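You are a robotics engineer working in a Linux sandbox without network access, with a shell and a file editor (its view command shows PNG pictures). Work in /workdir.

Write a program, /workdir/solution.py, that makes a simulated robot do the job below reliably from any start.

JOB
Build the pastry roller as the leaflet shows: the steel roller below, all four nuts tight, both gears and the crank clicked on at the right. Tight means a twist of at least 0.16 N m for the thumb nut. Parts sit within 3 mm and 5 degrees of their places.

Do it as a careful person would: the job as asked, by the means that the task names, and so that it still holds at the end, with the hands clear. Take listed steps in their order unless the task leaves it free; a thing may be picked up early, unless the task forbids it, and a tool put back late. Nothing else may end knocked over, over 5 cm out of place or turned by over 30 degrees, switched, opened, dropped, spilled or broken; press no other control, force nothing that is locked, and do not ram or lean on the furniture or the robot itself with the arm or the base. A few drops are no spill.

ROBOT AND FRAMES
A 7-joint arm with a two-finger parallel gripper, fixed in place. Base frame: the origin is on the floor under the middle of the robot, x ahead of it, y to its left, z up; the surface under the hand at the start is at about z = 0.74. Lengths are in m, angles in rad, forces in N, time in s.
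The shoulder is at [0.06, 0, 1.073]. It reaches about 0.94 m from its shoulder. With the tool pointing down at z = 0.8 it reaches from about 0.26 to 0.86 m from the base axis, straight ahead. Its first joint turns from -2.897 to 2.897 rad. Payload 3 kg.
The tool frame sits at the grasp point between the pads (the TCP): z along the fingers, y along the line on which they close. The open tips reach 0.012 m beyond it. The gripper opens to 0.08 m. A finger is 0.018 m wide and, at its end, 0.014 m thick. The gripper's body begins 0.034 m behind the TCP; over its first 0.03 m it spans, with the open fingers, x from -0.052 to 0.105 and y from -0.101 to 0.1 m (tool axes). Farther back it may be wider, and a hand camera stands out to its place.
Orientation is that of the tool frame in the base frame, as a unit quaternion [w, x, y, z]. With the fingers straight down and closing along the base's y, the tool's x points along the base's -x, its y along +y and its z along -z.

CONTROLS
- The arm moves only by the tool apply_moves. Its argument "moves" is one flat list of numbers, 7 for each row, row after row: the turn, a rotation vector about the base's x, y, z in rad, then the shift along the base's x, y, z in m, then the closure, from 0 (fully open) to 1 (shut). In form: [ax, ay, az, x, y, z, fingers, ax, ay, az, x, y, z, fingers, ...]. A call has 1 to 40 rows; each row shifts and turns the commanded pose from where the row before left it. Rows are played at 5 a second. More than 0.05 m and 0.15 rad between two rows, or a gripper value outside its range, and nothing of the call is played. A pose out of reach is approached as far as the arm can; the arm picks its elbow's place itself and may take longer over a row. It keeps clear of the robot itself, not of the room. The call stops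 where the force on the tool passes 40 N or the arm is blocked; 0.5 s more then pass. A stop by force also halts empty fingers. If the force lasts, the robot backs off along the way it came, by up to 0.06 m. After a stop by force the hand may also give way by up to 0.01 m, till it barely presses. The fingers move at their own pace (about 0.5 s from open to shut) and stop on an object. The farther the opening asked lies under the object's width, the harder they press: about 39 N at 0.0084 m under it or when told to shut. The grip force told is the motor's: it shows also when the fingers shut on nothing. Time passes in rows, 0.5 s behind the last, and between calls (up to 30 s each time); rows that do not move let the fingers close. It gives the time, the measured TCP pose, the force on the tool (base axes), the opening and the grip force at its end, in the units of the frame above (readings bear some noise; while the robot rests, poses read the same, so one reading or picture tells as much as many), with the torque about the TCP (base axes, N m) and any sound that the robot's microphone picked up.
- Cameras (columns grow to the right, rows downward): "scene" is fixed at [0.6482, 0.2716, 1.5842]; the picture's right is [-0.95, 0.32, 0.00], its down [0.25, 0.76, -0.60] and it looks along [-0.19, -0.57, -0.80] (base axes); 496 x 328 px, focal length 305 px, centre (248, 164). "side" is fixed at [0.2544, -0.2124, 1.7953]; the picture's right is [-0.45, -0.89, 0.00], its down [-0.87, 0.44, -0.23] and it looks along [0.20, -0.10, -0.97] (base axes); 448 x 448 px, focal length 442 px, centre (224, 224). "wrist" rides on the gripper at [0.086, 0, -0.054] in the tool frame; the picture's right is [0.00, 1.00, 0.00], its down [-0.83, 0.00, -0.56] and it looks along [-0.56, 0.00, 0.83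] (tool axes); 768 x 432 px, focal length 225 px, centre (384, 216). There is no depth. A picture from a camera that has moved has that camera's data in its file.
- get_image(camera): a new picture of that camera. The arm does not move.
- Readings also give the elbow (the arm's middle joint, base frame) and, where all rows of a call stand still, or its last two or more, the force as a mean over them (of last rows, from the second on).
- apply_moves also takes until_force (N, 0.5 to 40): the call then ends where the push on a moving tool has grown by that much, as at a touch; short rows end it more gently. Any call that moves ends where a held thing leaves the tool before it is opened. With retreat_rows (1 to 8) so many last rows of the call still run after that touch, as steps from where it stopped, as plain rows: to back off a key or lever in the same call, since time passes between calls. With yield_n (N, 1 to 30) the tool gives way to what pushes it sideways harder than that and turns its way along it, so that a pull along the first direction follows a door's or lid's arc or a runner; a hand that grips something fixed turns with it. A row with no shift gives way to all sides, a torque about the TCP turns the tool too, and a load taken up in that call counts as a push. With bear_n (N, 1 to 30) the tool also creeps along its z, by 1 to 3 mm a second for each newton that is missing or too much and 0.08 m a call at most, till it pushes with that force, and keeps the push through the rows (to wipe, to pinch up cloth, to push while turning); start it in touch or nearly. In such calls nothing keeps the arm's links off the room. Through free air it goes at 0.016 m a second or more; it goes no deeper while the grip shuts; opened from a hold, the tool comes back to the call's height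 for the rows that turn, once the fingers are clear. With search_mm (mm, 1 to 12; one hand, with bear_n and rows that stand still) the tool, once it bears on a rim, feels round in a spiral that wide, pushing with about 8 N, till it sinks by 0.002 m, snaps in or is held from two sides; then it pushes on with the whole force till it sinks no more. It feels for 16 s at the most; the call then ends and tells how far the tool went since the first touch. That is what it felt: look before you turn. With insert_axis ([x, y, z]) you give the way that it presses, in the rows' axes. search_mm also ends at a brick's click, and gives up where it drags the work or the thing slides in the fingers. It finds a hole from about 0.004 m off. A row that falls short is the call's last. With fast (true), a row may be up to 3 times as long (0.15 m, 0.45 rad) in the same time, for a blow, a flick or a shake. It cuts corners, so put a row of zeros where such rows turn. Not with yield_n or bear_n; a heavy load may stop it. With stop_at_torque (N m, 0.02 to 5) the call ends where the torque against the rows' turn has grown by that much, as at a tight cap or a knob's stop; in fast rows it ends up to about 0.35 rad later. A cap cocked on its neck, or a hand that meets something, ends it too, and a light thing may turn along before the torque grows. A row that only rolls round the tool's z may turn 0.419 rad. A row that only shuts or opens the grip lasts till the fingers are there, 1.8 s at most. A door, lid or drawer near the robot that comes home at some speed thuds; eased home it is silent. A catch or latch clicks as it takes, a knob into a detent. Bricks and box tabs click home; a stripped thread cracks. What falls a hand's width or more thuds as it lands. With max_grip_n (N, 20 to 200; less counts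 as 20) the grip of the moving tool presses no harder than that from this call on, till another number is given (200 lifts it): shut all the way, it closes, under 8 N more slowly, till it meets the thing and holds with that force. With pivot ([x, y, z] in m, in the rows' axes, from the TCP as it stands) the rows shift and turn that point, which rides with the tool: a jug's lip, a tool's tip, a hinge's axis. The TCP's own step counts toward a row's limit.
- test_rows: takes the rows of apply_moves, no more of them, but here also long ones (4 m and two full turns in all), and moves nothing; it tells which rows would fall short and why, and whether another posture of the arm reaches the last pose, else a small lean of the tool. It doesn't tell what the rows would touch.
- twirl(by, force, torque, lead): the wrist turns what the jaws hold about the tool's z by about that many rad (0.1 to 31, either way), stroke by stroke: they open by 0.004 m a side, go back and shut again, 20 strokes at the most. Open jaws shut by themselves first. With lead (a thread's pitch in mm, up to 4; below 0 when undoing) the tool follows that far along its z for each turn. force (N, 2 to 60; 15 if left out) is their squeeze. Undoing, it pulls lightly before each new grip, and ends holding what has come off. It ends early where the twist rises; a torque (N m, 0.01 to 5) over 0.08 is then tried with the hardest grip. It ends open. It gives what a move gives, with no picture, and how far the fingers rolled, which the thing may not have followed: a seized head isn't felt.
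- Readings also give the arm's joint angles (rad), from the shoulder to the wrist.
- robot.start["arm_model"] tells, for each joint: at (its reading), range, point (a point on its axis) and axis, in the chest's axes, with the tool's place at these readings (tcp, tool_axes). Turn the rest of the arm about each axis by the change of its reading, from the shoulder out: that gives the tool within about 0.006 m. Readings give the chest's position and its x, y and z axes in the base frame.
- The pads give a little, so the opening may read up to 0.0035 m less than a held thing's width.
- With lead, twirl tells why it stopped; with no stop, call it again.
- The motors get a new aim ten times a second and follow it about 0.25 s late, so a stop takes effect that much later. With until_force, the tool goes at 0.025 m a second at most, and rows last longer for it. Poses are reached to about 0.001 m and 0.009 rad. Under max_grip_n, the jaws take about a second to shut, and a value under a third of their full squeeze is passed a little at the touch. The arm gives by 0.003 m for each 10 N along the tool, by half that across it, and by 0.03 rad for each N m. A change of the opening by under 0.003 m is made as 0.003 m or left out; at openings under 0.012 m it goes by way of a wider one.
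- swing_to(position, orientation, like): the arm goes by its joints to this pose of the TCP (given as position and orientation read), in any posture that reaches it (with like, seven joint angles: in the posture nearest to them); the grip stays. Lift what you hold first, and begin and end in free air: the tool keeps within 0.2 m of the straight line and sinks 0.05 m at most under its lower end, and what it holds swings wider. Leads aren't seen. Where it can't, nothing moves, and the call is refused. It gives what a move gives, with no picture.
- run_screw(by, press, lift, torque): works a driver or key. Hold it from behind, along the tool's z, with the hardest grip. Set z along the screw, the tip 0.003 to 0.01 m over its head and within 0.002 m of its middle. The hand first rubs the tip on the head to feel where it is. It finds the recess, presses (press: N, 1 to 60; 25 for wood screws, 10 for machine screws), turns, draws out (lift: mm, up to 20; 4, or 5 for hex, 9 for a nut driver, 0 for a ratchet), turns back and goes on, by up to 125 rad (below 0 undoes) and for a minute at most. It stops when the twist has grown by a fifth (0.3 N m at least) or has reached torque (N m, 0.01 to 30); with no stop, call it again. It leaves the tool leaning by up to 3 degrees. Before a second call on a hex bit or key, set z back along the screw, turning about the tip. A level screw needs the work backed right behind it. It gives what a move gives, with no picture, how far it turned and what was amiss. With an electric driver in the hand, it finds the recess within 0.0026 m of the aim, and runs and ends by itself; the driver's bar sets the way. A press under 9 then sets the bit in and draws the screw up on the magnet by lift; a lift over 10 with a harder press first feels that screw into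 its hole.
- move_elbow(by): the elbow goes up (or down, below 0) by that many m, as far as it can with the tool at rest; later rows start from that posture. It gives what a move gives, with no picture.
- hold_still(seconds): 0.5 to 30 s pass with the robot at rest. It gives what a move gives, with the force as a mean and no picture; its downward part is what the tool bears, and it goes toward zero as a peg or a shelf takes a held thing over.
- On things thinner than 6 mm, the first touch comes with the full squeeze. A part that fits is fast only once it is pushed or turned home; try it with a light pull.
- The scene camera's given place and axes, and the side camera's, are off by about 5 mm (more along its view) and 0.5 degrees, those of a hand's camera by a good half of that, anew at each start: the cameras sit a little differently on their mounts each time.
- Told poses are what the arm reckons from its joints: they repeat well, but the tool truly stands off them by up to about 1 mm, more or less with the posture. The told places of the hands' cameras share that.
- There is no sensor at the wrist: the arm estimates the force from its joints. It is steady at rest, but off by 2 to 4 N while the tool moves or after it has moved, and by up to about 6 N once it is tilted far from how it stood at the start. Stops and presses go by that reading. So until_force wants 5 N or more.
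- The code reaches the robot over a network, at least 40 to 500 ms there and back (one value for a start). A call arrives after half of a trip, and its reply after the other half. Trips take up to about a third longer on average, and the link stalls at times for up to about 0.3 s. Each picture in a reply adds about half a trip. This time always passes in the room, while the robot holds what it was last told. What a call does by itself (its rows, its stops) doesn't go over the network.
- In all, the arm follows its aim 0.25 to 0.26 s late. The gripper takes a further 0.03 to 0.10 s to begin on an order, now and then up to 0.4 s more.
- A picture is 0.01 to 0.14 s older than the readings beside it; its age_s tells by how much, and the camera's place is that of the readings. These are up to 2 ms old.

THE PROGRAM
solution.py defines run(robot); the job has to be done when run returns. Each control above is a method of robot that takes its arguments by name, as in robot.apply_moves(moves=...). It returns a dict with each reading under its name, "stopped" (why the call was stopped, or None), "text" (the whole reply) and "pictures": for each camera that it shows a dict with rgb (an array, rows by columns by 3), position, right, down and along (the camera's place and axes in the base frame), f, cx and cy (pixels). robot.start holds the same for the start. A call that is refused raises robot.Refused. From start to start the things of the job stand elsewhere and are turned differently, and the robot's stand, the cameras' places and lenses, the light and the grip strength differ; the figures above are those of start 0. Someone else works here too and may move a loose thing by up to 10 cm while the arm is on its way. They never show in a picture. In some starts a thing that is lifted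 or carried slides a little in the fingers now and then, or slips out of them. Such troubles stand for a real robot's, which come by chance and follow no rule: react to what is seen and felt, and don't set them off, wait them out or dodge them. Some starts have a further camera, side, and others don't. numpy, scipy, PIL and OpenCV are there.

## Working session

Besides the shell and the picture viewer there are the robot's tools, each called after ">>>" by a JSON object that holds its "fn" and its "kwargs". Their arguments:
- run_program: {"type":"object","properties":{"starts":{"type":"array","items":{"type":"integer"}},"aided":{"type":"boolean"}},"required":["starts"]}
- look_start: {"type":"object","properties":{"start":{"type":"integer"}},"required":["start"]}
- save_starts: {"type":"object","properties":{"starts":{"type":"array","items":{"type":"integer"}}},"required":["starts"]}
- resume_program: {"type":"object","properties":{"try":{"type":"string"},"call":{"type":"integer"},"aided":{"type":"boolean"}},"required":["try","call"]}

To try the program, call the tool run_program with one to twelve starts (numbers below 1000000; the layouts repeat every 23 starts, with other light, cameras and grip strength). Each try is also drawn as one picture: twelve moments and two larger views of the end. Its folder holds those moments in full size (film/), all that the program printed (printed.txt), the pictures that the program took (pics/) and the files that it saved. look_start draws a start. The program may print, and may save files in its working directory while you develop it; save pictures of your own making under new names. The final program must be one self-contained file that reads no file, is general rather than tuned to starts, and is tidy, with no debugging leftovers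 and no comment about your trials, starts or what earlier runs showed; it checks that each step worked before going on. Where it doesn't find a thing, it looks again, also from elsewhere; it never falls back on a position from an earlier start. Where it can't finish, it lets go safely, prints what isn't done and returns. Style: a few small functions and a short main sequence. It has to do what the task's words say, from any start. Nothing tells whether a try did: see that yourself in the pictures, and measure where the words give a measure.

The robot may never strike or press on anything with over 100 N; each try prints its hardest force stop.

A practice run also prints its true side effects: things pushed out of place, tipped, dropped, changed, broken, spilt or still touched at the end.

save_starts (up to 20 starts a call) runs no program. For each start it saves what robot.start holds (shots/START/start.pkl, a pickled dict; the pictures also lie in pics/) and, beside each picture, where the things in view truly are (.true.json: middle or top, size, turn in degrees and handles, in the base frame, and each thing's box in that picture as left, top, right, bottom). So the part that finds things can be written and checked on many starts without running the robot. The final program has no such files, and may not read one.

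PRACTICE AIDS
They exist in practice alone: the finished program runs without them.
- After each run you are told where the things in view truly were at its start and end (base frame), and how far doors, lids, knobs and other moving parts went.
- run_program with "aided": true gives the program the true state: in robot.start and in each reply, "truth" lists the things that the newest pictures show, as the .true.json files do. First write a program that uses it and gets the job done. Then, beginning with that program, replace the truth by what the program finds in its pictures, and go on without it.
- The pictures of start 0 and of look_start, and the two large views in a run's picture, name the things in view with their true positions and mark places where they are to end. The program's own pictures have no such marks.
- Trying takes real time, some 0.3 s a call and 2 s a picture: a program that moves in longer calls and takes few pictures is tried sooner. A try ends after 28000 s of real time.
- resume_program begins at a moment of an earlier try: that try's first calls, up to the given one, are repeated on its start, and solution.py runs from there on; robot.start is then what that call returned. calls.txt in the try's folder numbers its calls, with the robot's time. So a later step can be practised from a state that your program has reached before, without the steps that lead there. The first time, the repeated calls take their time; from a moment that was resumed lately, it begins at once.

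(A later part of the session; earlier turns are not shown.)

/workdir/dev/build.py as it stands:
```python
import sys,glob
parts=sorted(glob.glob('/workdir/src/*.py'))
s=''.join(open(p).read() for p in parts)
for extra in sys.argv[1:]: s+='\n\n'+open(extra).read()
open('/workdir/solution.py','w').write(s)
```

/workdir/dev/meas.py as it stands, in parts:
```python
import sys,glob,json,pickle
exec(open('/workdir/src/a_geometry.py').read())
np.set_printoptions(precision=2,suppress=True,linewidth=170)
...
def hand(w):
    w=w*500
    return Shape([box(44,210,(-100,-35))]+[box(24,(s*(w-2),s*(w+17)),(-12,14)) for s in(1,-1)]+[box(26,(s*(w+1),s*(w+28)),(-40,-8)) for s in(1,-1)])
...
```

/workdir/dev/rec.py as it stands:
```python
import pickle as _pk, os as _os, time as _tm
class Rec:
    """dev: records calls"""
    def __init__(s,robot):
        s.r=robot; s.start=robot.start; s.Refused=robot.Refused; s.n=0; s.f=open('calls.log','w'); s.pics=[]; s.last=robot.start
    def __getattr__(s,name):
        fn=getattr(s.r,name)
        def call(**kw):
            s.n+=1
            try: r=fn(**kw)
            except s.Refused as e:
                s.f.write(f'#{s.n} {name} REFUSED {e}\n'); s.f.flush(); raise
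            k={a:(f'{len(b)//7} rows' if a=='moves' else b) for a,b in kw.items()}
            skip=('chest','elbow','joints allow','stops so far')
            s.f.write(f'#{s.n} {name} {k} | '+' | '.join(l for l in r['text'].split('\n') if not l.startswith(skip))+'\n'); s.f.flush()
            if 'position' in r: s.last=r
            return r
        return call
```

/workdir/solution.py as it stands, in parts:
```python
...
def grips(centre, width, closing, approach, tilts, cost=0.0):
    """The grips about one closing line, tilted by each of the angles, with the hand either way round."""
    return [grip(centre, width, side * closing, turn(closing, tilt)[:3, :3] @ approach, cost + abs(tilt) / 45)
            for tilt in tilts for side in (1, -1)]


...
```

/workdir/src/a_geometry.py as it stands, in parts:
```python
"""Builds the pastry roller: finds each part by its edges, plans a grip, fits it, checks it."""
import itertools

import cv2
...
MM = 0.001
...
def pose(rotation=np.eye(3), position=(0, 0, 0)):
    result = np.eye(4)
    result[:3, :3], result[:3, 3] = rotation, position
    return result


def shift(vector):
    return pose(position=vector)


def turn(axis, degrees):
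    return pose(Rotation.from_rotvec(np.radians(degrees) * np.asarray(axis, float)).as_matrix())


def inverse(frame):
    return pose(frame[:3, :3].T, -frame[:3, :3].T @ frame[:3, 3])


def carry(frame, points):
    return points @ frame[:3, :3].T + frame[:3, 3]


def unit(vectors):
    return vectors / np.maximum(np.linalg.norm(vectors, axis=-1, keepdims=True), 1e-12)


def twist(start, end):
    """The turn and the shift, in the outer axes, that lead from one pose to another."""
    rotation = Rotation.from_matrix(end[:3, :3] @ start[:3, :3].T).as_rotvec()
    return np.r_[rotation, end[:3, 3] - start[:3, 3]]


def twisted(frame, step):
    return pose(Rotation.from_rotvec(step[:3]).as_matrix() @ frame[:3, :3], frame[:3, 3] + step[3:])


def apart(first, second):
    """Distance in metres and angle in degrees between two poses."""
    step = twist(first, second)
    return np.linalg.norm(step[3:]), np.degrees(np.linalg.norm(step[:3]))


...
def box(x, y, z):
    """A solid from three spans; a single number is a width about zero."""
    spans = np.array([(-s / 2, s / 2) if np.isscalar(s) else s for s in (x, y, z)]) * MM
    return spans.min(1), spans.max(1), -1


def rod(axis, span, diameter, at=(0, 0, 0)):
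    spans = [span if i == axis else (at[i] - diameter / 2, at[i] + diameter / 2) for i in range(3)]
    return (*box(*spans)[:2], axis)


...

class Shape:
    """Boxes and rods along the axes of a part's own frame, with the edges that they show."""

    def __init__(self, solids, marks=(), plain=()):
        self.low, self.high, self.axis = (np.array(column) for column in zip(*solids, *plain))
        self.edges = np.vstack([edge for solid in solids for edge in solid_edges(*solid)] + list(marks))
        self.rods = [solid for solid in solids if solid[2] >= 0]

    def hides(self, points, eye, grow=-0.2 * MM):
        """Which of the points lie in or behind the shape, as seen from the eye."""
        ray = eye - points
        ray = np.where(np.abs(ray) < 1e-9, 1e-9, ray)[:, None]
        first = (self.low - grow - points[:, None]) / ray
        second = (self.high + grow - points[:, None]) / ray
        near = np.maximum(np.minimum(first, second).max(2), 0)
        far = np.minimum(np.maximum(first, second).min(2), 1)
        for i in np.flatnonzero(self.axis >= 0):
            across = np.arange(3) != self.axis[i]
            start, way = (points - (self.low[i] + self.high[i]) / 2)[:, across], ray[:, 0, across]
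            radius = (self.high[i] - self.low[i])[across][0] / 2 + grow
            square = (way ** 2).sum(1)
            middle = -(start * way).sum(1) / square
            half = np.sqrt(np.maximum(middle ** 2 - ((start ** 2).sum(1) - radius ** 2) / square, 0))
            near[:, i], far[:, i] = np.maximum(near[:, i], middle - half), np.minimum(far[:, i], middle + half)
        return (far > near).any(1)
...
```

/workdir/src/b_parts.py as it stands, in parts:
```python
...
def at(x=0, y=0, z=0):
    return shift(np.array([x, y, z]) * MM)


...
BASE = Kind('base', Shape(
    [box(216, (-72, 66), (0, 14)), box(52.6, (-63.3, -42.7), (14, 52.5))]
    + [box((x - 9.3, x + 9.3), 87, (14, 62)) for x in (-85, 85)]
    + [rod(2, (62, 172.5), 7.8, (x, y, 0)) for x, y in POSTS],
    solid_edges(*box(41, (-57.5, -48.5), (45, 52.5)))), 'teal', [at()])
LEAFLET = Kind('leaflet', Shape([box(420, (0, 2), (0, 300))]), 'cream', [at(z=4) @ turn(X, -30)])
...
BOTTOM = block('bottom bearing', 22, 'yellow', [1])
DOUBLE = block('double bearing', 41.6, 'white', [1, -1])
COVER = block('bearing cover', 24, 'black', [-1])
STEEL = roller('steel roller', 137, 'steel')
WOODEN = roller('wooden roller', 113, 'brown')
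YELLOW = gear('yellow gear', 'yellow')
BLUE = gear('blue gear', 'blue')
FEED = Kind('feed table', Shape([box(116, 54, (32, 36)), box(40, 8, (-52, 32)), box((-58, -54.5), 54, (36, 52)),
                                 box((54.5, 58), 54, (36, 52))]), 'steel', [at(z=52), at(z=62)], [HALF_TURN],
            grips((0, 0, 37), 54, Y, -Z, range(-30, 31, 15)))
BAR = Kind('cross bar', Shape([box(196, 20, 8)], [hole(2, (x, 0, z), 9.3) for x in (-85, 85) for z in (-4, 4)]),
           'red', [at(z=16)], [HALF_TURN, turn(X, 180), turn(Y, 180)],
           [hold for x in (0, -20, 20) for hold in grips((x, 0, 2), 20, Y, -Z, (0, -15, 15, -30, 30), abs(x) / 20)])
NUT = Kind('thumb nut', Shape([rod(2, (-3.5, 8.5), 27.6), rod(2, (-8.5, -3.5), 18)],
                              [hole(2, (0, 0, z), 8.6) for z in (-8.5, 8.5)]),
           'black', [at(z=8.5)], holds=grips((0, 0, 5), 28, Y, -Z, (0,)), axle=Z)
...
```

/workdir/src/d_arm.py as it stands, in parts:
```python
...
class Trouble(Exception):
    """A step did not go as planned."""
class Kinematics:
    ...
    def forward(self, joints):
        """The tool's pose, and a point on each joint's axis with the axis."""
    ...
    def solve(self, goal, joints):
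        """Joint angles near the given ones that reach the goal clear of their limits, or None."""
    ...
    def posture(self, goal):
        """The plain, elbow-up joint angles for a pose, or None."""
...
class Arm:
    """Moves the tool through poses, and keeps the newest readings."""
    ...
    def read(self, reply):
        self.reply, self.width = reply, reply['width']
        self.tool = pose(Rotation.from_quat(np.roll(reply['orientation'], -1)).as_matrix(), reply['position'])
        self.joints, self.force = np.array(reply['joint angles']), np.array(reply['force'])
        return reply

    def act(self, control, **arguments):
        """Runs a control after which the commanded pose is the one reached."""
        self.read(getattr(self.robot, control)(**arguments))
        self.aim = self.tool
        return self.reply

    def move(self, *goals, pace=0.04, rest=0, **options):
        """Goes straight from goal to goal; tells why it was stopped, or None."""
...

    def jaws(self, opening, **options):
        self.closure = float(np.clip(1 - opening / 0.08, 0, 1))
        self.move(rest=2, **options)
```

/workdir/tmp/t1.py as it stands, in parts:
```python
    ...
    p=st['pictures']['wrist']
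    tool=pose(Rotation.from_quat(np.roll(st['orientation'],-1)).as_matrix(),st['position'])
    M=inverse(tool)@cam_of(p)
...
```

View /workdir/runs/008_start0/pics/013_wrist.png

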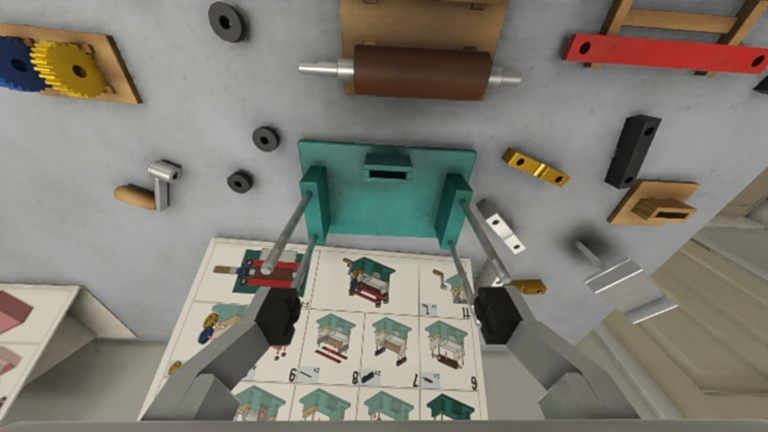

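```bash
cd /workdir && cat > src/c_vision.py <<'E'


# ---------------------------------------------------------------- seeing

MOUNT = at(86.2, 0, -55.5) @ turn(Y, -34.2) @ turn(Z, 90)
ON_TABLE = (0.2, 0.2, 20, 20, 20, 0.5)
ANYWHERE = (10, 10, 10, 10, 10, 10)


class Thing:
    """One part and where it is believed to be."""

    def __init__(self, kind, frame):
        self.kind, self.frame = kind, frame

    def hides(self, points, eye, grow=-0.2 * MM):
        local = inverse(self.frame)
        return self.kind.shape.hides(carry(local, points), carry(local, eye), grow)


def fingers(width):
    half = width / 2 / MM
    return [box(x, (side * (half + inner), side * (half + outer)), z) for side in (1, -1)
            for x, inner, outer, z in ((18, 0, 14, (-8, 11)), (20, 2, 21, (-20, -8)), (22, 3, 28, (-35, -20)))]


class View:
    """A picture of the hand's camera. The lens is the camera's true pose in the frame of the told one."""

    def __init__(self, picture, width, lens):
        axes = np.array([picture['right'], picture['down'], picture['along']]).T
        self.told = pose(Rotation.from_matrix(axes).as_matrix(), picture['position'])
        self.tool, self.camera = self.told @ inverse(MOUNT), self.told @ lens
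        self.focal, self.centre = picture['f'], np.array([picture['cx'], picture['cy']]) - 0.5
        self.image = cv2.GaussianBlur(np.asarray(picture['rgb'], np.float32), (0, 0), 0.6)
        self.size = np.array(self.image.shape[1::-1])
        self.hand = Shape([box(42, 206, (-100, -35)), *fingers(width)])

    def project(self, points):
        local = carry(inverse(self.camera), points)
        return local[..., :2] / np.maximum(local[..., 2:], 1e-3) * self.focal + self.centre

    def sees(self, points, others=()):
        """Which points lie in the picture, with neither the hand nor other things before them."""
        pixels = self.project(points)
        seen = ((pixels > 4) & (pixels < self.size - 5)).all(1)
        seen[seen] = ~self.hand.hides(carry(inverse(self.tool), points[seen]), MOUNT[:3, 3], 2.5 * MM)
        for other in others:
            seen[seen] = ~other.hides(points[seen], self.camera[:3, 3])
        return seen

    def outline(self, thing, others=()):
        """The thing's visible edges, as points and directions in its own frame."""
        edges = thing.kind.shape.outline(carry(inverse(thing.frame), self.camera[:3, 3]))
        return edges[self.sees(carry(thing.frame, edges[:, :3]), others)]

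    def normals(self, frame, edges):
        pixels = self.project(carry(frame, edges[:, :3]))
        along = unit(self.project(carry(frame, edges[:, :3] + 1e-4 * edges[:, 3:])) - pixels)
        return pixels, along[:, ::-1] * (1, -1)

    def offsets(self, pixels, normals, reach):
        """How far along each normal the picture has an edge, and how far that edge can be trusted."""
        steps = np.arange(-reach - 1, reach + 1.01, 0.5)
        grid, along = pixels[:, None] + steps[:, None] * normals[:, None], normals[:, None, ::-1] * (1, -1)
        profile = sum(cv2.remap(self.image, (grid + side * along).astype(np.float32), None, cv2.INTER_CUBIC)
                      for side in (-1, 0, 1)) / 3
        slope = np.linalg.norm(profile[:, 2:] - profile[:, :-2], axis=2)
        peak = (slope[:, 1:-1] >= slope[:, :-2]) & (slope[:, 1:-1] > slope[:, 2:])
        merit = peak * np.sqrt(slope[:, 1:-1]) * np.exp(-(steps[2:-2] / reach) ** 2)
        best = merit.argmax(1)
        before, here, after = (slope[np.arange(len(best)), best + i] for i in range(3))
        offsets = steps[best + 2] + 0.25 * (before - after) / np.minimum(before - 2 * here + after, -1e-6)
        return np.clip(offsets, -reach, reach), np.clip((here - 3) / 10, 0, 1) * (merit.max(1) > 0)

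    def equations(self, frame, edges, reach):
        """How the edges move in the picture with a twist of the thing and of the lens, and how far they should."""
        pixels, normals = self.normals(frame, edges)
        points = carry(frame, edges[:, :3])
        local = carry(inverse(self.camera), points)
        slope = np.c_[normals, -(normals * local[:, :2]).sum(1) / local[:, 2]] * self.focal / local[:, 2:]
        outer = slope @ self.camera[:3, :3].T
        return np.c_[np.cross(points - frame[:3, 3], outer), outer, -np.cross(local, slope), -slope,
                     np.transpose(self.offsets(pixels, normals, reach))]


def fit(thing, views, slack, others=(), reaches=(8, 6, 4, 3, 2, 1.5, 1.5), axes=np.eye(3), lens_slack=(0,) * 6):
    """Moves the thing, and the lens if it has slack, till its edges lie on those in the pictures.

    A slack holds the likely errors: three turns in degrees and three shifts in mm, along the given axes.
    Tells the share of the edges that were matched.
    """
    units = np.tile(np.repeat([np.radians(1), MM], 3), 2) * np.r_[slack, lens_slack]
    basis = np.eye(12)
    basis[:3, :3] = basis[3:6, 3:6] = axes
    basis, total, share = basis * units, np.zeros(12), 0.0
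    for count, reach in enumerate(reaches):
        if count % 3 == 0:
            outlines = [(view, view.outline(thing, others)) for view in views]
        rows = [view.equations(thing.frame, edges, reach) for view, edges in outlines if len(edges)]
        if sum(map(len, rows)) < 12:
            return 0.0
        rows, step = np.vstack(rows), np.zeros(12)
        slopes, offsets, trust = rows[:, :12] @ basis, rows[:, 12], rows[:, 13]
        for _ in range(5):
            weights = trust / (1 + ((offsets - slopes @ step) / (0.25 * reach)) ** 2) / reach
            step = np.linalg.solve((slopes.T * weights) @ slopes + np.eye(12), (slopes.T * weights) @ offsets - total)
        total, change = total + step, basis @ step
        thing.frame, share = twisted(thing.frame, change[:6]), np.mean(trust * (np.abs(offsets - slopes @ step) < 0.8))
        for view in views:
            view.camera = view.camera @ twisted(np.eye(4), change[6:])
    return share
E
cat > dev/lib.py <<'E'
# dev helpers on top of the sources
import glob as _g, pickle, json, sys, time
for _p in sorted(_g.glob('/workdir/src/*.py')): exec(compile(open(_p).read(),_p,'exec'))
exec(open('/workdir/dev/aid.py').read())
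E
cat > dev/aid.py <<'E'
np.set_printoptions(precision=2,suppress=True,linewidth=170)
KINDS={k.name:k for k in (BOTTOM,DOUBLE,COVER,STEEL,WOODEN,YELLOW,BLUE,FEED,BAR,NUT)}; KINDS['roller base']=BASE
def from_truth(t):
    k=KINDS.get(t['name'])
    if k is None: return None
    c=np.array(t['centre']); R=turn(Z,t['yaw'])
    if k is BASE: return Thing(k,shift([c[0],c[1],0.74])@R@at(y=3))
    return Thing(k,shift(c)@R)
def draw(view,things,fn=None,zoom=None,size=700,others=True):
    pts=[]
    for th in things:
        e=view.outline(th,[o for o in things if o is not th] if others else ())
        pts.append(view.project(carry(th.frame,e[:,:3])))
    allp=np.vstack(pts if zoom is None else [pts[i] for i in zoom])
    if len(allp)==0: allp=np.array([[0,0],view.size])
    lo=np.clip(allp.min(0)-14,0,view.size-40).astype(int); hi=np.clip(allp.max(0)+14,lo+30,view.size).astype(int); k=size/max(hi-lo)
    im=cv2.resize(np.clip(view.image,0,255)[lo[1]:hi[1],lo[0]:hi[0]],None,fx=k,fy=k,interpolation=cv2.INTER_CUBIC)
    im=(255*(np.clip(im,0,255)/255.)**0.75).astype(np.uint8)
    for i,P in enumerate(pts):
        for p in (P-lo+0.5)*k-0.5: cv2.circle(im,tuple(np.round(np.clip(p,-50,2000)*16).astype(int)),20,[(255,0,255),(0,255,0),(255,80,0),(0,200,255)][i%4],-1,cv2.LINE_AA,4)
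    im=im[::-1,::-1]
    im=np.pad(im,((0,max(0,size+2-im.shape[0])),(0,max(0,size+2-im.shape[1])),(0,0)))[:size+2,:size+2]
    if fn: cv2.imwrite(fn,im[...,::-1])
    return im
def save(ims,fn='/workdir/tmp/a.png',cols=3):
    ims=list(ims); ims+=[np.zeros_like(ims[0])]*(-len(ims)%cols)
    cv2.imwrite(fn,np.vstack([np.hstack(ims[r:r+cols]) for r in range(0,len(ims),cols)])[...,::-1])
def rel(a,b):
    t=twist(np.eye(4),inverse(a)@b); return np.r_[np.degrees(t[:3]),t[3:]*1000]
E
cat > tmp/t2.py <<'E'
exec(open('/workdir/dev/lib.py').read())
for s in (0,1):
    S=pickle.load(open(f'runs/008_start{s}/survey.pkl','rb'))
    views=[View(p,w,np.eye(4)) for p,w,t in S]
    truth={}
    for p,w,t in S:
        for x in t: truth[(x['name'],tuple(x['centre']))]=x
    things=[th for th in map(from_truth,truth.values()) if th]
    base=[t for t in things if t.kind is BASE][0]; f0=base.frame.copy()
    t0=time.time()
    sh=fit(base,views[:8],(0.2,0.2,10,10,10,3),reaches=(8,6,4,3,2,1.5,1.5,1.5),lens_slack=(.5,.5,.5,4,4,4))
    lens=inverse(views[0].told)@views[0].camera
    print(time.time()-t0,sh,rel(f0,base.frame),rel(np.eye(4),lens))
    views=[View(p,w,lens) for p,w,t in S]
    for th in things:
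        f0=th.frame.copy(); near=sorted(views,key=lambda v:np.linalg.norm(v.camera[:3,3]-f0[:3,3]))[:5]
        t0=time.time(); sh=fit(th,near,ON_TABLE); print(th.kind.name,round(sh,2),rel(f0,th.frame),round(time.time()-t0,2))
E
python3 tmp/t2.py
```

```text
0.1855928897857666 0.8206679015447759 [-0.11  0.    0.17  0.25 -0.88  1.31] [-0.26 -0.01  0.15 -1.66 -1.77  0.84]
base 0.82 [ 0.01  0.01  0.   -0.02  0.02 -0.08] 0.11
bottom bearing 0.82 [ 0.01  0.01  0.45  0.17 -0.14  0.85] 0.02
bottom bearing 0.88 [-0.01  0.04  0.47 -0.86 -0.59  0.16] 0.02
double bearing 0.84 [ 0.04 -0.04 -0.28 -0.75  0.13  0.9 ] 0.03
double bearing 0.84 [-0.    0.01 -0.32 -0.88  0.58  0.51] 0.02
bearing cover 0.78 [-0.03  0.03  0.63 -0.15 -0.68  1.43] 0.02
bearing cover 0.73 [-0.03  0.04 -0.11 -0.27 -0.26  0.85] 0.02
steel roller 0.11 [ 0.   -0.02  0.96  1.06  0.22  0.08] 0.05
wooden roller 0.18 [ 0.   -0.03  1.86 -0.96 -2.42  0.14] 0.05
feed table 0.69 [0.14 0.03 0.75 0.87 0.87 0.57] 0.03
cross bar 0.73 [0.   0.07 0.36 0.06 0.42 0.89] 0.02
cross bar 0.74 [-0.01 -0.02  0.39  0.19 -0.08  0.86] 0.02
yellow gear 0.41 [ 0.   -0.01  1.86 -1.01 -1.34 -0.  ] 0.02
blue gear 0.39 [ 0.   -0.    7.36  2.27 -1.22  0.  ] 0.02
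thumb nut 0.6 [-0.01 -0.01 -0.   -0.19  0.76  0.76] 0.02
thumb nut 0.66 [ 0.    0.    0.    0.39 -0.91  0.48] 0.02
0.1667027473449707 0.7935456077642823 [ 0.    0.05  0.28 -0.89  0.3   0.38] [ 0.22  0.08  0.13 -0.28 -3.13  2.95]
base 0.78 [ 0.01  0.01 -0.01 -0.   -0.01 -0.06] 0.1
bottom bearing 0.87 [-0.01  0.06  0.32 -2.08  0.39  0.37] 0.02
bottom bearing 0.87 [-0.   -0.06 -0.42  0.65  1.28  0.15] 0.02
double bearing 0.75 [-0.01  0.07  0.02 -1.96  0.19  0.54] 0.02
double bearing 0.8 [-0.01 -0.01  0.44  0.48  0.62  0.22] 0.02
bearing cover 0.74 [ 0.02 -0.02 -0.03  1.13 -0.73  0.66] 0.02
bearing cover 0.86 [-0.   -0.06  0.52  2.04  1.26 -0.01] 0.02
steel roller 0.09 [-0.   -0.01 -2.49  4.36 -0.02  0.02] 0.04
wooden roller 0.16 [-0.   -0.    2.28 -1.06 -0.78  0.27] 0.04
feed table 0.24 [ 0.04  0.02  0.06 -3.14  2.41 -0.04] 0.02
cross bar 0.86 [ 0.   -0.05  0.37 -0.86 -0.43  0.62] 0.02
cross bar 0.83 [-0.01 -0.08  0.37 -0.89 -0.72  0.56] 0.02
yellow gear 0.34 [ 0.   -0.    7.83  0.57 -5.41 -0.04] 0.02
blue gear 0.24 [ 0.   -0.01  1.6   1.24 -0.44  0.  ] 0.02
thumb nut 0.8 [ 0.    0.   -0.    0.1   0.8   0.58] 0.02
thumb nut 0.75 [-0.   -0.   -0.    0.56 -0.96  0.6 ] 0.01
```

```bash
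cd /workdir && cat > tmp/t3.py <<'E'
exec(open('/workdir/dev/lib.py').read())
S=pickle.load(open(f'runs/008_start0/survey.pkl','rb'))
views=[View(p,w,np.eye(4)) for p,w,t in S]
base=[from_truth(x) for x in S[0][2] if x['name']=='roller base'][0]
fit(base,views[:8],(0.2,0.2,10,10,10,0.3),lens_slack=(.5,.5,.5,4,4,4))
lens=inverse(views[0].told)@views[0].camera; print(rel(np.eye(4),lens))
views=[View(p,w,lens) for p,w,t in S]
best=[]
for x in range(-60,61,20):
  for y in range(70,140,10):
    th=Thing(LEAFLET,base.frame@at(x,y)@LEAFLET.rests[0])
    best.append((fit(th,views[:3],(3,0.2,10,20,20,3),axes=base.frame[:3,:3]),th))
best.sort(key=lambda b:-b[0]); th=best[0][1]; print(best[0][0],rel(base.frame,th.frame))
print(fit(th,views,(3,0.2,10,20,20,3),axes=base.frame[:3,:3]),rel(base.frame,th.frame))
save([draw(views[i],[base,th],size=600) for i in (0,1,2,4,8,9)])
E
python3 tmp/t3.py
```

```text
[-0.3  -0.03  0.17 -1.58 -2.23  1.59]
0.946969696969697 [-29.73   0.76  -2.97  57.79 101.29   6.78]
0.9008344587700229 [-29.61   0.78  -2.95  57.8  101.5    6.05]
```

View /workdir/tmp/a.png

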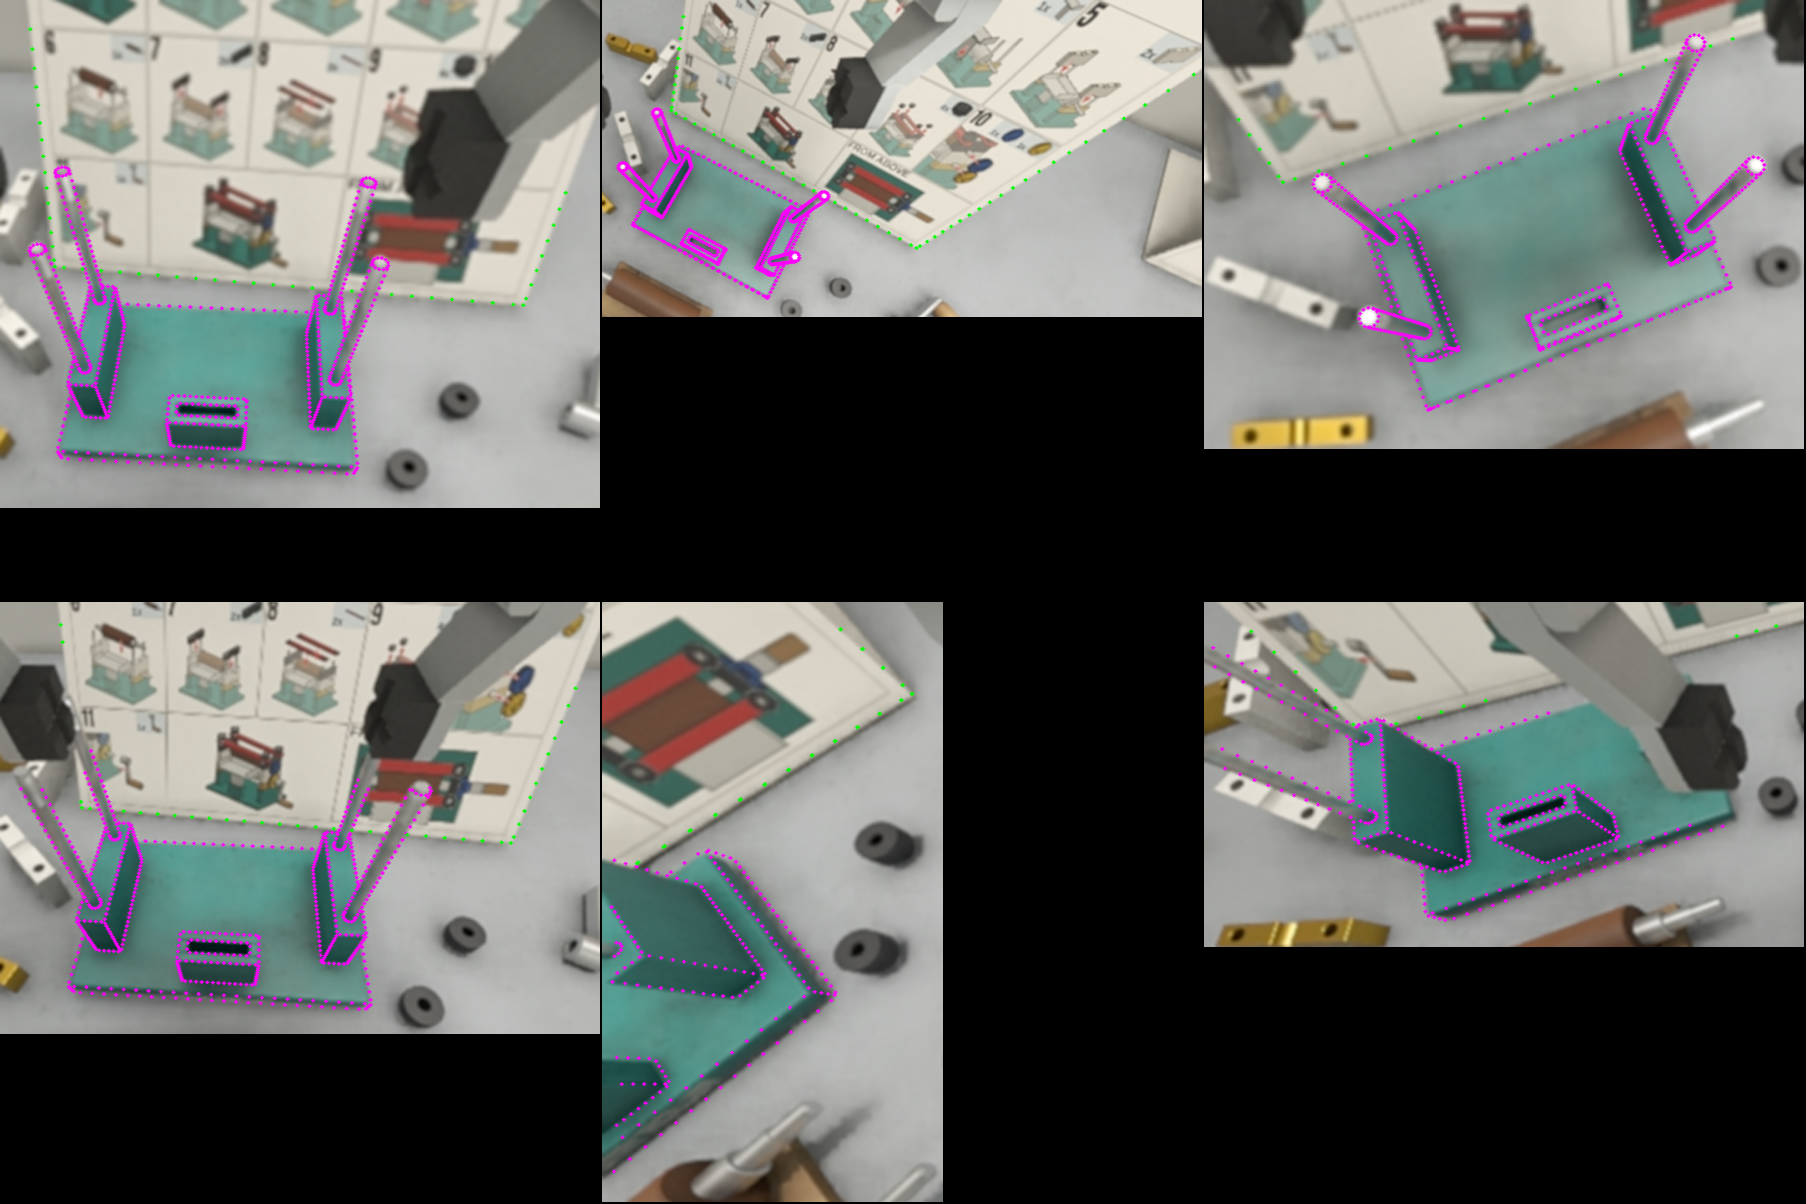

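```bash
cd /workdir && python3 - <<'E'
p='src/a_geometry.py'; s=open(p).read()
s=s.replace('''class Shape:
''','''def solid_skin(low, high, axis):
    spacing = max(5 * MM, np.max(high - low) / 40)
    ticks = [np.linspace(a, b, int((b - a) / spacing) + 2 + (axis not in (-1, i))) for i, (a, b) in enumerate(zip(low, high))]
    points = np.stack(np.meshgrid(*ticks), -1).reshape(-1, 3)
    points = points[((points == low) | (points == high)).any(1)]
    if axis >= 0:
        out = (points - (low + high) / 2) * (np.arange(3) != axis)
        points += unit(out) * np.abs(out).max(1, keepdims=True) - out
    return points


class Shape:
''')
s=s.replace('''        self.rods = [solid for solid in solids if solid[2] >= 0]
''','''        self.rods = [solid for solid in solids if solid[2] >= 0]
        self.solids = [*solids, *plain]

    @functools.cached_property
    def skin(self):
        return np.vstack([solid_skin(*solid) for solid in self.solids])

    def gap(self, points):
        """The distance of the nearest point from the shape, up to 4 cm; below zero if it lies within."""
        points = points[((points > self.low.min(0) - 0.04) & (points < self.high.max(0) + 0.04)).all(1)]
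        middle, half = points[:, None] - (self.low + self.high) / 2, (self.high - self.low) / 2
        beyond = np.abs(middle) - half
        for i in np.flatnonzero(self.axis >= 0):
            axis = self.axis[i]
            beyond[:, i, axis - 1] = np.hypot(middle[:, i, axis - 1], middle[:, i, axis - 2]) - half[i, axis - 1]
            beyond[:, i, axis - 2] = -1
        return np.min(np.linalg.norm(np.maximum(beyond, 0), axis=2) + np.minimum(beyond.max(2), 0), initial=0.04)
''')
s=s.replace("import itertools\n","import functools\nimport itertools\n")
open(p,'w').write(s)
E
cat > src/e_room.py <<'E'


# ---------------------------------------------------------------- moving about the room

@functools.lru_cache
def hand(width_mm):
    return Shape([box(42, 206, (-60, -34)), box(62, 206, (-105, -60)), box((-53, -21), 32, (-78, -34)),
                  box((78, 106), 30, (-78, -44)), box((21, 82), 14, (-94, -58)), rod(2, (-200, -105), 104),
                  *fingers(width_mm * MM)])


class Room:
    """The arm among the things that are known, and the thing that it holds."""

    def __init__(self, robot):
        self.robot, self.arm = robot, Arm(robot)
        self.things, self.table, self.lens = [], 0.74, np.eye(4)
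        self.held, self.in_hand = None, np.eye(4)

    def look(self):
        view = View(self.robot.get_image(camera='wrist')['pictures']['wrist'], self.arm.width, self.lens)
        self.arm.tool = view.tool
        if self.held:
            self.held.frame = view.tool @ self.in_hand
        return view

    def others(self, *spared):
        return [thing for thing in self.things if thing not in spared and thing is not self.held]

    def cloud(self, *spared):
        return np.vstack([np.zeros((1, 3))] + [carry(t.frame, t.kind.shape.skin) for t in self.others(*spared)])

    def clearance(self, tool, width, cloud):
        """How far the hand stays from the points and from the table."""
        shape = hand(round(width / MM))
        return min(shape.gap(carry(inverse(tool), cloud)), carry(tool, shape.edges[:, :3])[:, 2].min() - self.table + MM)

    def link_clearance(self, joints, cloud):
        elbow, wrist, _, roll = self.arm.model.forward(joints)[1][3:]
        balls = [(wrist + share * (elbow - wrist), 0.11) for share in np.linspace(0, 1, 6)] + [(roll, 0.075)]
        return min(min(np.linalg.norm(cloud - centre, axis=1).min(), centre[2] - self.table) - radius
                   for centre, radius in balls)

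    def path_clearance(self, joints, cloud):
        tool = self.arm.model.forward(joints)[0]
        gap = min(self.clearance(tool, self.arm.width, cloud), self.link_clearance(joints, cloud))
        if self.held:
            frame, shape = tool @ self.in_hand, self.held.kind.shape
            gap = min(gap, shape.gap(carry(inverse(frame), cloud)), carry(frame, shape.skin)[:, 2].min() - self.table)
        return gap

    def raised(self, joints, height):
        """Joint angles with the tool lifted to a height, drawn in towards the shoulder if need be."""
        tool = self.arm.model.forward(joints)[0]
        inward = unit((self.arm.model.shoulder - tool[:3, 3]) * (1, 1, 0))
        for back in (0, 0.03, 0.06, 0.1, 0.15):
            found = self.arm.model.solve(shift(max(height - tool[2, 3], 0) * Z + back * inward) @ tool, joints)
            if found is not None:
                return found
        return joints

    def route(self, goal, cloud):
        """The lowest path to a pose that keeps clear, as joint angles, or None."""
        start, end = self.arm.joints, self.arm.model.posture(goal)
        if end is None:
            return None
        wanted = min(20 * MM, self.path_clearance(start, cloud) - 2 * MM, self.path_clearance(end, cloud) - 2 * MM)
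        for height in self.table + np.array([0, 0.1, 0.16, 0.22, 0.26, 0.3, 0.34, 0.38, 0.44]):
            stops = [start, self.raised(start, height), self.raised(end, height), end]
            path = [joints for a, b in zip(stops, stops[1:])
                    for joints in np.linspace(a, b, int(np.abs(b - a).max() / 0.05) + 2)[1:]]
            if all(self.path_clearance(joints, cloud) >= wanted for joints in path):
                return path
        return None

    def travel(self, goal):
        """Goes to a pose through free air."""
        path = self.route(goal, self.cloud())
        if path is None:
            raise Trouble('no free way')
        stopped = self.arm.follow([self.arm.model.forward(joints)[0] for joints in path[:-1]] + [goal])
        if stopped:
            raise Trouble(stopped)

    def settle(self, goal, within=0.3 * MM):
        """Brings the tool closely to a pose nearby, and looks."""
        self.arm.move(goal, pace=0.02)
        for _ in range(4):
            view = self.look()
            distance, angle = apart(view.tool, goal)
            if distance < within and angle < 0.4:
                break
            self.arm.move(twisted(self.arm.aim, 0.8 * twist(view.tool, goal)))
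        return view
E
python3 - <<'E'
p='/workdir/src/d_arm.py'; s=open(p).read()
s=s.replace('''    def jaws(self''','''    def follow(self, poses):
        """Goes through a dense chain of poses in rows of about full length."""
        goals = [self.aim]
        for here, following in zip(poses, poses[1:]):
            distance, angle = apart(goals[-1], following)
            if distance > 0.04 or angle > 8:
                goals.append(here)
        return self.move(*goals[1:], poses[-1], pace=0.045)

    def jaws(self''')
open(p,'w').write(s)
E
cat > dev/x_common.py <<'E'
import pickle
def P(*a): print(*a,flush=True)
def truth_things(room,views,truths):
    out={}
    for t in truths: out[(t['name'],tuple(t['centre']))]=t
    res=[]
    for t in out.values():
        th=from_truth(t)
        if th is None or th.kind is BASE: continue
        near=sorted(views,key=lambda v:np.linalg.norm(v.camera[:3,3]-th.frame[:3,3]))[:5]
        c=[]
        for yaw in ((90,-90) if th.kind.axle is X else (0,)):
          for dx in ((-20,-8,0) if th.kind in (STEEL,WOODEN) else (-4,) if th.kind.axle is X else (0,)):
            t2=Thing(th.kind,th.frame@turn(Z,yaw)@at(dx)); c.append((fit(t2,near,ON_TABLE),t2))
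        res.append(max(c,key=lambda a:a[0])[1])
    return res
def viewpoint(p,heading,pitch,d):
    return shift(p)@turn(Z,heading)@turn(Y,pitch)@pose(np.array([Y,Z,X]).T)@shift(-d*Z)@inverse(MOUNT)
def setup(robot):
    """start 0, from the saved survey"""
    rec=Rec(robot); room=Room(rec)
    S=pickle.load(open('/workdir/runs/008_start0/survey.pkl','rb'))
    views=[View(p,w,np.eye(4)) for p,w,t in S]
    base=[from_truth(x) for x in S[0][2] if x['name']=='roller base'][0]
    fit(base,views[:8],(0.2,0.2,10,10,10,0.3),lens_slack=(.5,.5,.5,4,4,4))
    room.lens=inverse(views[0].told)@views[0].camera
    views=[View(p,w,room.lens) for p,w,t in S]
    room.things=[base,Thing(LEAFLET,base.frame@at(57.8,101.5,6)@turn(Z,-3)@turn(X,-30))]+truth_things(room,views,[x for s in S for x in s[2]])
    room.base=base
    return room
SHOT=[0]
def shot(view,things,name,**k):
    SHOT[0]+=1; draw(view,things,f's{SHOT[0]:02d}_{name}.png',size=600,**k)
E
cat > dev/x1.py <<'E'
def pick(room,th,hold,width):
    arm=room.arm; arm.closure=1-min(width+0.024,0.08)/0.08
    room.travel(th.frame@hold@at(z=-50))
    v=room.look(); f0=th.frame; sh=fit(th,[v],(0.2,0.2,20,20,20,0.5),room.others(th)); P('relook',sh,rel(f0,th.frame))
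    room.settle(th.frame@hold,0.6*MM)
    arm.jaws(0); P('width',arm.width,arm.reply['finger_force'],arm.force)
    room.held,room.in_hand=th,inverse(hold)
    arm.move(shift(0.05*Z)@arm.aim,pace=0.02)
def measure(room,name):
    v=room.look(); th=room.held; f0=th.frame
    sh=fit(th,[v],(1,5,1,5,1,4),axes=v.tool[:3,:3]); room.in_hand=inverse(v.tool)@th.frame
    b=Thing(BASE,room.base.frame); sb=fit(b,[v],(0.1,0.1,5,5,5,1.5),[th]+room.others(room.base))
    P(name,'held',round(sh,2),rel(f0,th.frame),'base',round(sb,2),rel(room.base.frame,b.frame))
    shot(v,[th,b],name)
    return b.frame
def run(robot):
    room=setup(robot); arm=room.arm
    th=min([t for t in room.things if t.kind is BOTTOM],key=lambda t:t.frame[0,3])
    best=None
    for hold,w,c in grips((0,0,5),16,X,-Z,(0,)):
        for tw in BOTTOM.twins:
            a=arm.model.posture(th.frame@hold); b=arm.model.posture(room.base.frame@at(85,0,200)@tw@hold)
            if a is None or b is None: continue
            cost=abs(a[6]+0.8)+abs(b[6]+0.8)
            if best is None or cost<best[0]: best=(cost,hold,tw)
    _,hold,tw=best
    pick(room,th,hold,0.016)
    seat=lambda B,z: B@at(85,0,z)@tw@inverse(room.in_hand)
    room.travel(seat(room.base.frame,173+11+28)); P(arm.joints)
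    B=measure(room,'hover')
    v=room.settle(seat(B,173+11+5)); P('settled',rel(seat(B,189),v.tool)); B2=measure(room,'low')
    s=arm.move(shift(-0.03*Z)@arm.aim,pace=0.005,until_force=8); P(s,arm.force,rel(B,arm.tool@room.in_hand))
    measure(room,'in')
    s=arm.move(shift(-0.04*Z)@arm.aim,pace=0.005,until_force=8); P(s,arm.force,rel(B,arm.tool))
    measure(room,'in2')
    arm.move(shift(0.003*Z)@arm.aim)
    arm.jaws(0.03); P(arm.reply['text'][-300:])
    room.held=None; th.frame=B@at(85,0,73)
    arm.move(shift(0.1*Z)@arm.aim)
    v=room.look(); f0=th.frame; P(fit(th,[v],ANYWHERE,[room.base]),rel(f0,th.frame)); shot(v,[th,room.base],'after')
    q=arm.model.posture(arm.tool); P(arm.joints,q)
    arm.act('swing_to',position=arm.reply['position'],orientation=arm.reply['orientation'],like=q.tolist()); P(arm.joints)
E
cat > dev/mk.sh <<'E'
cd /workdir && python3 dev/build.py dev/rec.py dev/aid.py "$@" && python3 -m py_compile solution.py
E
sh dev/mk.sh dev/x_common.py dev/x1.py
```

```text
(no output)
```

>>> {"fn": "run_program", "kwargs": {"starts": [0], "aided": true}}

```text
start 0: the program crashed; ended at 17 s after 9 calls; force stops 0; side effects: none; picture: runs/009_start0/film.png
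truly, at the start (base frame, m): roller base middle [0.518, -0.405, 0.826], turned -135.0 degrees; bottom bearing middle [0.612, -0.235, 0.751], turned -64.0 degrees; bottom bearing middle [0.826, -0.346, 0.751], turned 141.0 degrees; double bearing middle [0.66, -0.31, 0.761], turned -87.0 degrees; double bearing middle [0.764, -0.385, 0.761], turned -140.0 degrees; bearing cover middle [0.67, -0.144, 0.752], turned -119.0 degrees; bearing cover middle [0.672, 0.017, 0.752], turned -148.0 degrees; steel roller middle [0.367, -0.251, 0.768], turned 136.0 degrees; wooden roller middle [0.427, -0.293, 0.768], turned 136.0 degrees; feed table middle [0.804, -0.23, 0.792], turned 11.0 degrees; cross bar middle [0.542, -0.062, 0.756], turned -135.0 degrees; cross bar middle [0.579, -0.099, 0.756], turned -135.0 degrees; yellow gear middle [0.212, -0.531, 0.768], turned 133.0 degrees; blue gear middle [0.174, -0.566, 0.768], turned 133.0 degrees; thumb nut middle [0.288, -0.392, 0.748], turned 125.0 degrees; thumb nut middle [0.209, -0.427, 0.748], turned -31.0 degrees
truly, at the end (base frame, m): roller base middle [0.518, -0.405, 0.826], turned -135.0 degrees; bottom bearing middle [0.526, -0.399, 0.765], turned -82.0 degrees; bottom bearing middle [0.826, -0.346, 0.751], turned 141.0 degrees; double bearing middle [0.66, -0.31, 0.761], turned -87.0 degrees; double bearing middle [0.764, -0.385, 0.761], turned -140.0 degrees; bearing cover middle [0.67, -0.144, 0.752], turned -119.0 degrees; bearing cover middle [0.672, 0.017, 0.752], turned -148.0 degrees; steel roller middle [0.367, -0.251, 0.768], turned 136.0 degrees; wooden roller middle [0.427, -0.293, 0.768], turned 136.0 degrees; feed table middle [0.804, -0.23, 0.792], turned 11.0 degrees; cross bar middle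 [0.542, -0.062, 0.756], turned -135.0 degrees; cross bar middle [0.579, -0.099, 0.756], turned -135.0 degrees; yellow gear middle [0.212, -0.531, 0.768], turned 133.0 degrees; blue gear middle [0.174, -0.566, 0.768], turned 133.0 degrees; thumb nut middle [0.288, -0.392, 0.748], turned 125.0 degrees; thumb nut middle [0.209, -0.427, 0.748], turned -31.0 degrees
relook 0.9778281687473764 [ 0.03  0.    0.02  0.58  0.82 -0.  ]
width 0.016 39.0 [1.1 0.2 2. ]
Traceback (most recent call last):
  File "solution.py", line 685, in run
    room.travel(seat(room.base.frame,173+11+28)); P(arm.joints)
    ~~~~~~~~~~~^^^^^^^^^^^^^^^^^^^^^^^^^^^^^^^^^
  File "solution.py", line 557, in travel
    raise Trouble(stopped)
<run_path>.Trouble: stopped in row 18: the held thing left the tool; the commanded pose is now the measured one
```

```bash
cd /workdir && cat runs/009_start0/calls.log | cut -c1-500; cat runs/009_start0/calls.txt | head -20 | cut -c1-200
```

```text
#1 apply_moves {'moves': '26 rows'} | t: 7.4 | position: [0.6122, -0.2347, 0.8069] | orientation: [-0.001, -0.229, 0.973, 0.0] | force: [0.3, -0.3, 1.3] | torque: [0.05, -0.03, -0.04] | width: 0.04 | finger_force: 0.0 | joint angles: [-0.757, 0.602, 0.351, 2.007, -0.358, 0.593, -0.627]
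#2 get_image {'camera': 'wrist'} | taken
#3 apply_moves {'moves': '3 rows'} | t: 8.9 | position: [0.613, -0.2351, 0.7561] | orientation: [-0.001, -0.23, 0.973, 0.001] | force: [1.0, -0.2, 2.2] | torque: [-0.02, 0.09, -0.09] | width: 0.04 | finger_force: 0.1 | joint angles: [-0.716, 0.716, 0.297, 1.965, -0.4, 0.518, -0.6]
#4 get_image {'camera': 'wrist'} | taken
#5 apply_moves {'moves': '1 rows'} | t: 9.8 | position: [0.6129, -0.2352, 0.7564] | orientation: [-0.001, -0.23, 0.973, 0.0] | force: [0.9, 0.0, 2.1] | torque: [-0.04, 0.1, -0.06] | width: 0.04 | finger_force: 0.0 | joint angles: [-0.716, 0.716, 0.297, 1.967, -0.4, 0.518, -0.6]
#6 get_image {'camera': 'wrist'} | taken
#7 apply_moves {'moves': '2 rows'} | t: 11.2 | position: [0.6127, -0.2353, 0.7562] | orientation: [0.002, -0.23, 0.973, -0.001] | force: [1.1, 0.2, 2.0] | mean force: [1.13, 0.0, 2.14] | torque: [0.04, 0.15, -0.06] | width: 0.016 | finger_force: 39.0 | joint angles: [-0.717, 0.714, 0.297, 1.972, -0.401, 0.508, -0.599]
#8 apply_moves {'moves': '3 rows'} | t: 12.4 | position: [0.6131, -0.2349, 0.8071] | orientation: [0.002, -0.23, 0.973, 0.0] | force: [1.4, -0.6, -1.1] | torque: [0.06, 0.14, 0.01] | width: 0.016 | finger_force: 39.3 | joint angles: [-0.75, 0.6, 0.344, 2.009, -0.351, 0.586, -0.634]
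#9 apply_moves {'moves': '22 rows'} | t: 16.9 | position: [0.5129, -0.4094, 0.96] | orientation: [0.002, 0.216, 0.976, 0.001] | force: [0.5, -0.7, 1.8] | torque: [0.04, 0.07, -0.11] | width: 0.0 | finger_force: 31.1 | joint angles: [-0.949, 0.316, 0.227, 1.957, -0.086, 0.876, -0.243] | stopped in row 18: the held thing left the tool; the commanded pose is now the measured one
1 7.4 s apply_moves
2 7.5 s get_image
3 8.9 s apply_moves
4 9.0 s get_image
5 9.8 s apply_moves
6 9.9 s get_image
7 11.2 s apply_moves
8 12.4 s apply_moves
9 16.9 s apply_moves
```

View /workdir/runs/009_start0/film.png

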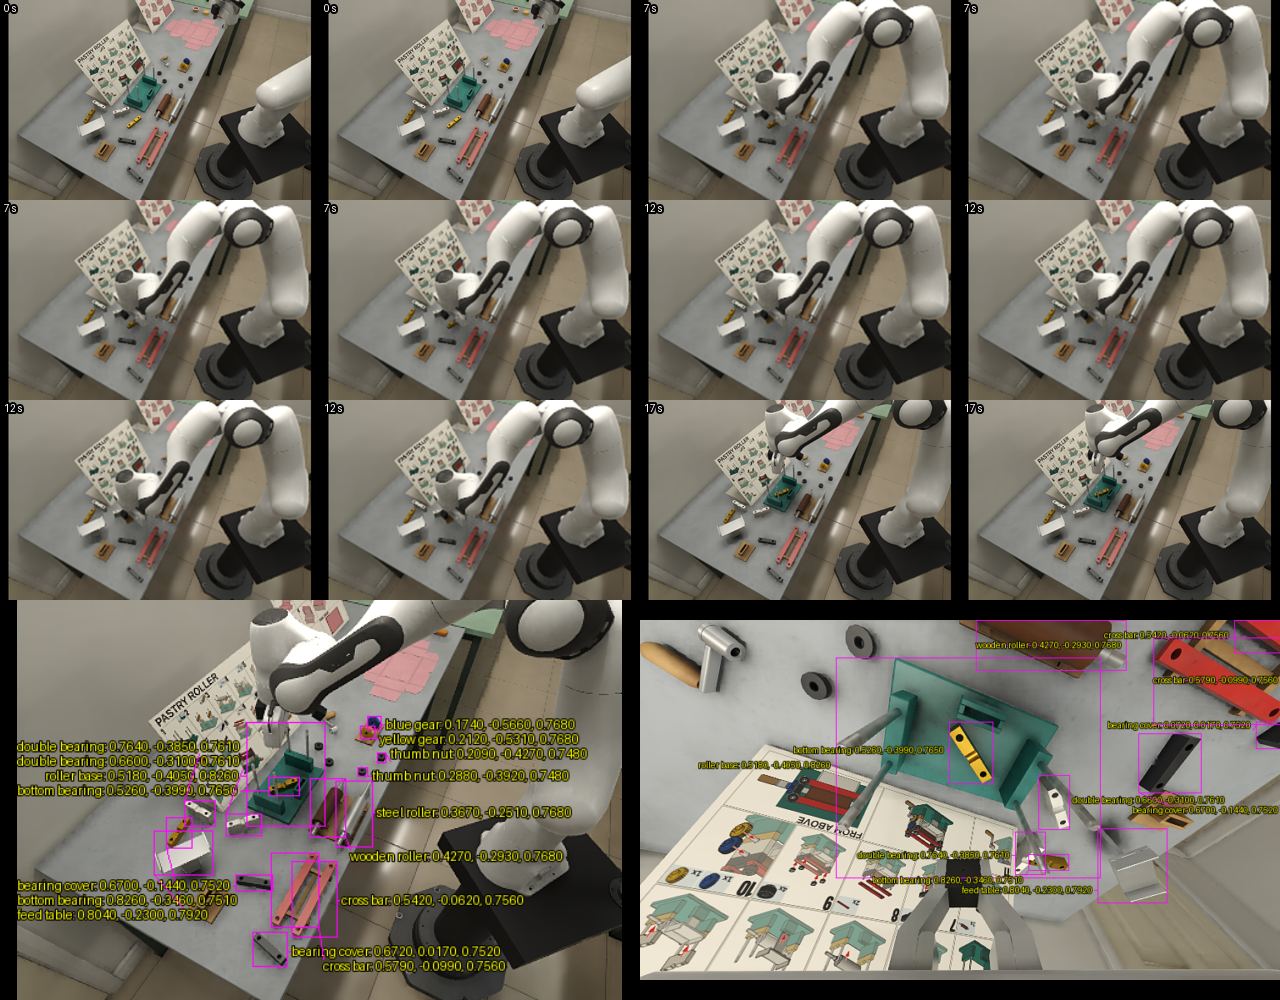

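```bash
cd /workdir
python3 - <<'E'
p='/workdir/dev/x_common.py'; s=open(p).read()
s=s.replace('''    room.base=base
    return room''','''    room.base=base
    if calibrate:
        room.lens=np.eye(4); vs=[]; B=base.frame[:3,3]; az=np.degrees(np.arctan2(B[1],B[0]-0.06))
        for h,p in ((-70,60),(0,56),(0,80),(70,60),(90,85)):
            try: room.travel(viewpoint(B+0.06*Z,az+h,p,0.27))
            except Trouble as e: P('view',h,p,e); continue
            vs.append(room.look())
        f0=base.frame
        sh=fit(base,vs,(0.1,0.1,10,10,10,0.3),lens_slack=(.5,.5,.5,4,4,4)); room.lens=inverse(vs[0].told)@vs[0].camera
        P('calib',sh,rel(f0,base.frame),rel(np.eye(4),room.lens))
    return room''').replace('def setup(robot):','def setup(robot,calibrate=True):')
open(p,'w').write(s)
E
sh dev/mk.sh dev/x_common.py dev/x1.py
```

```text
(no output)
```

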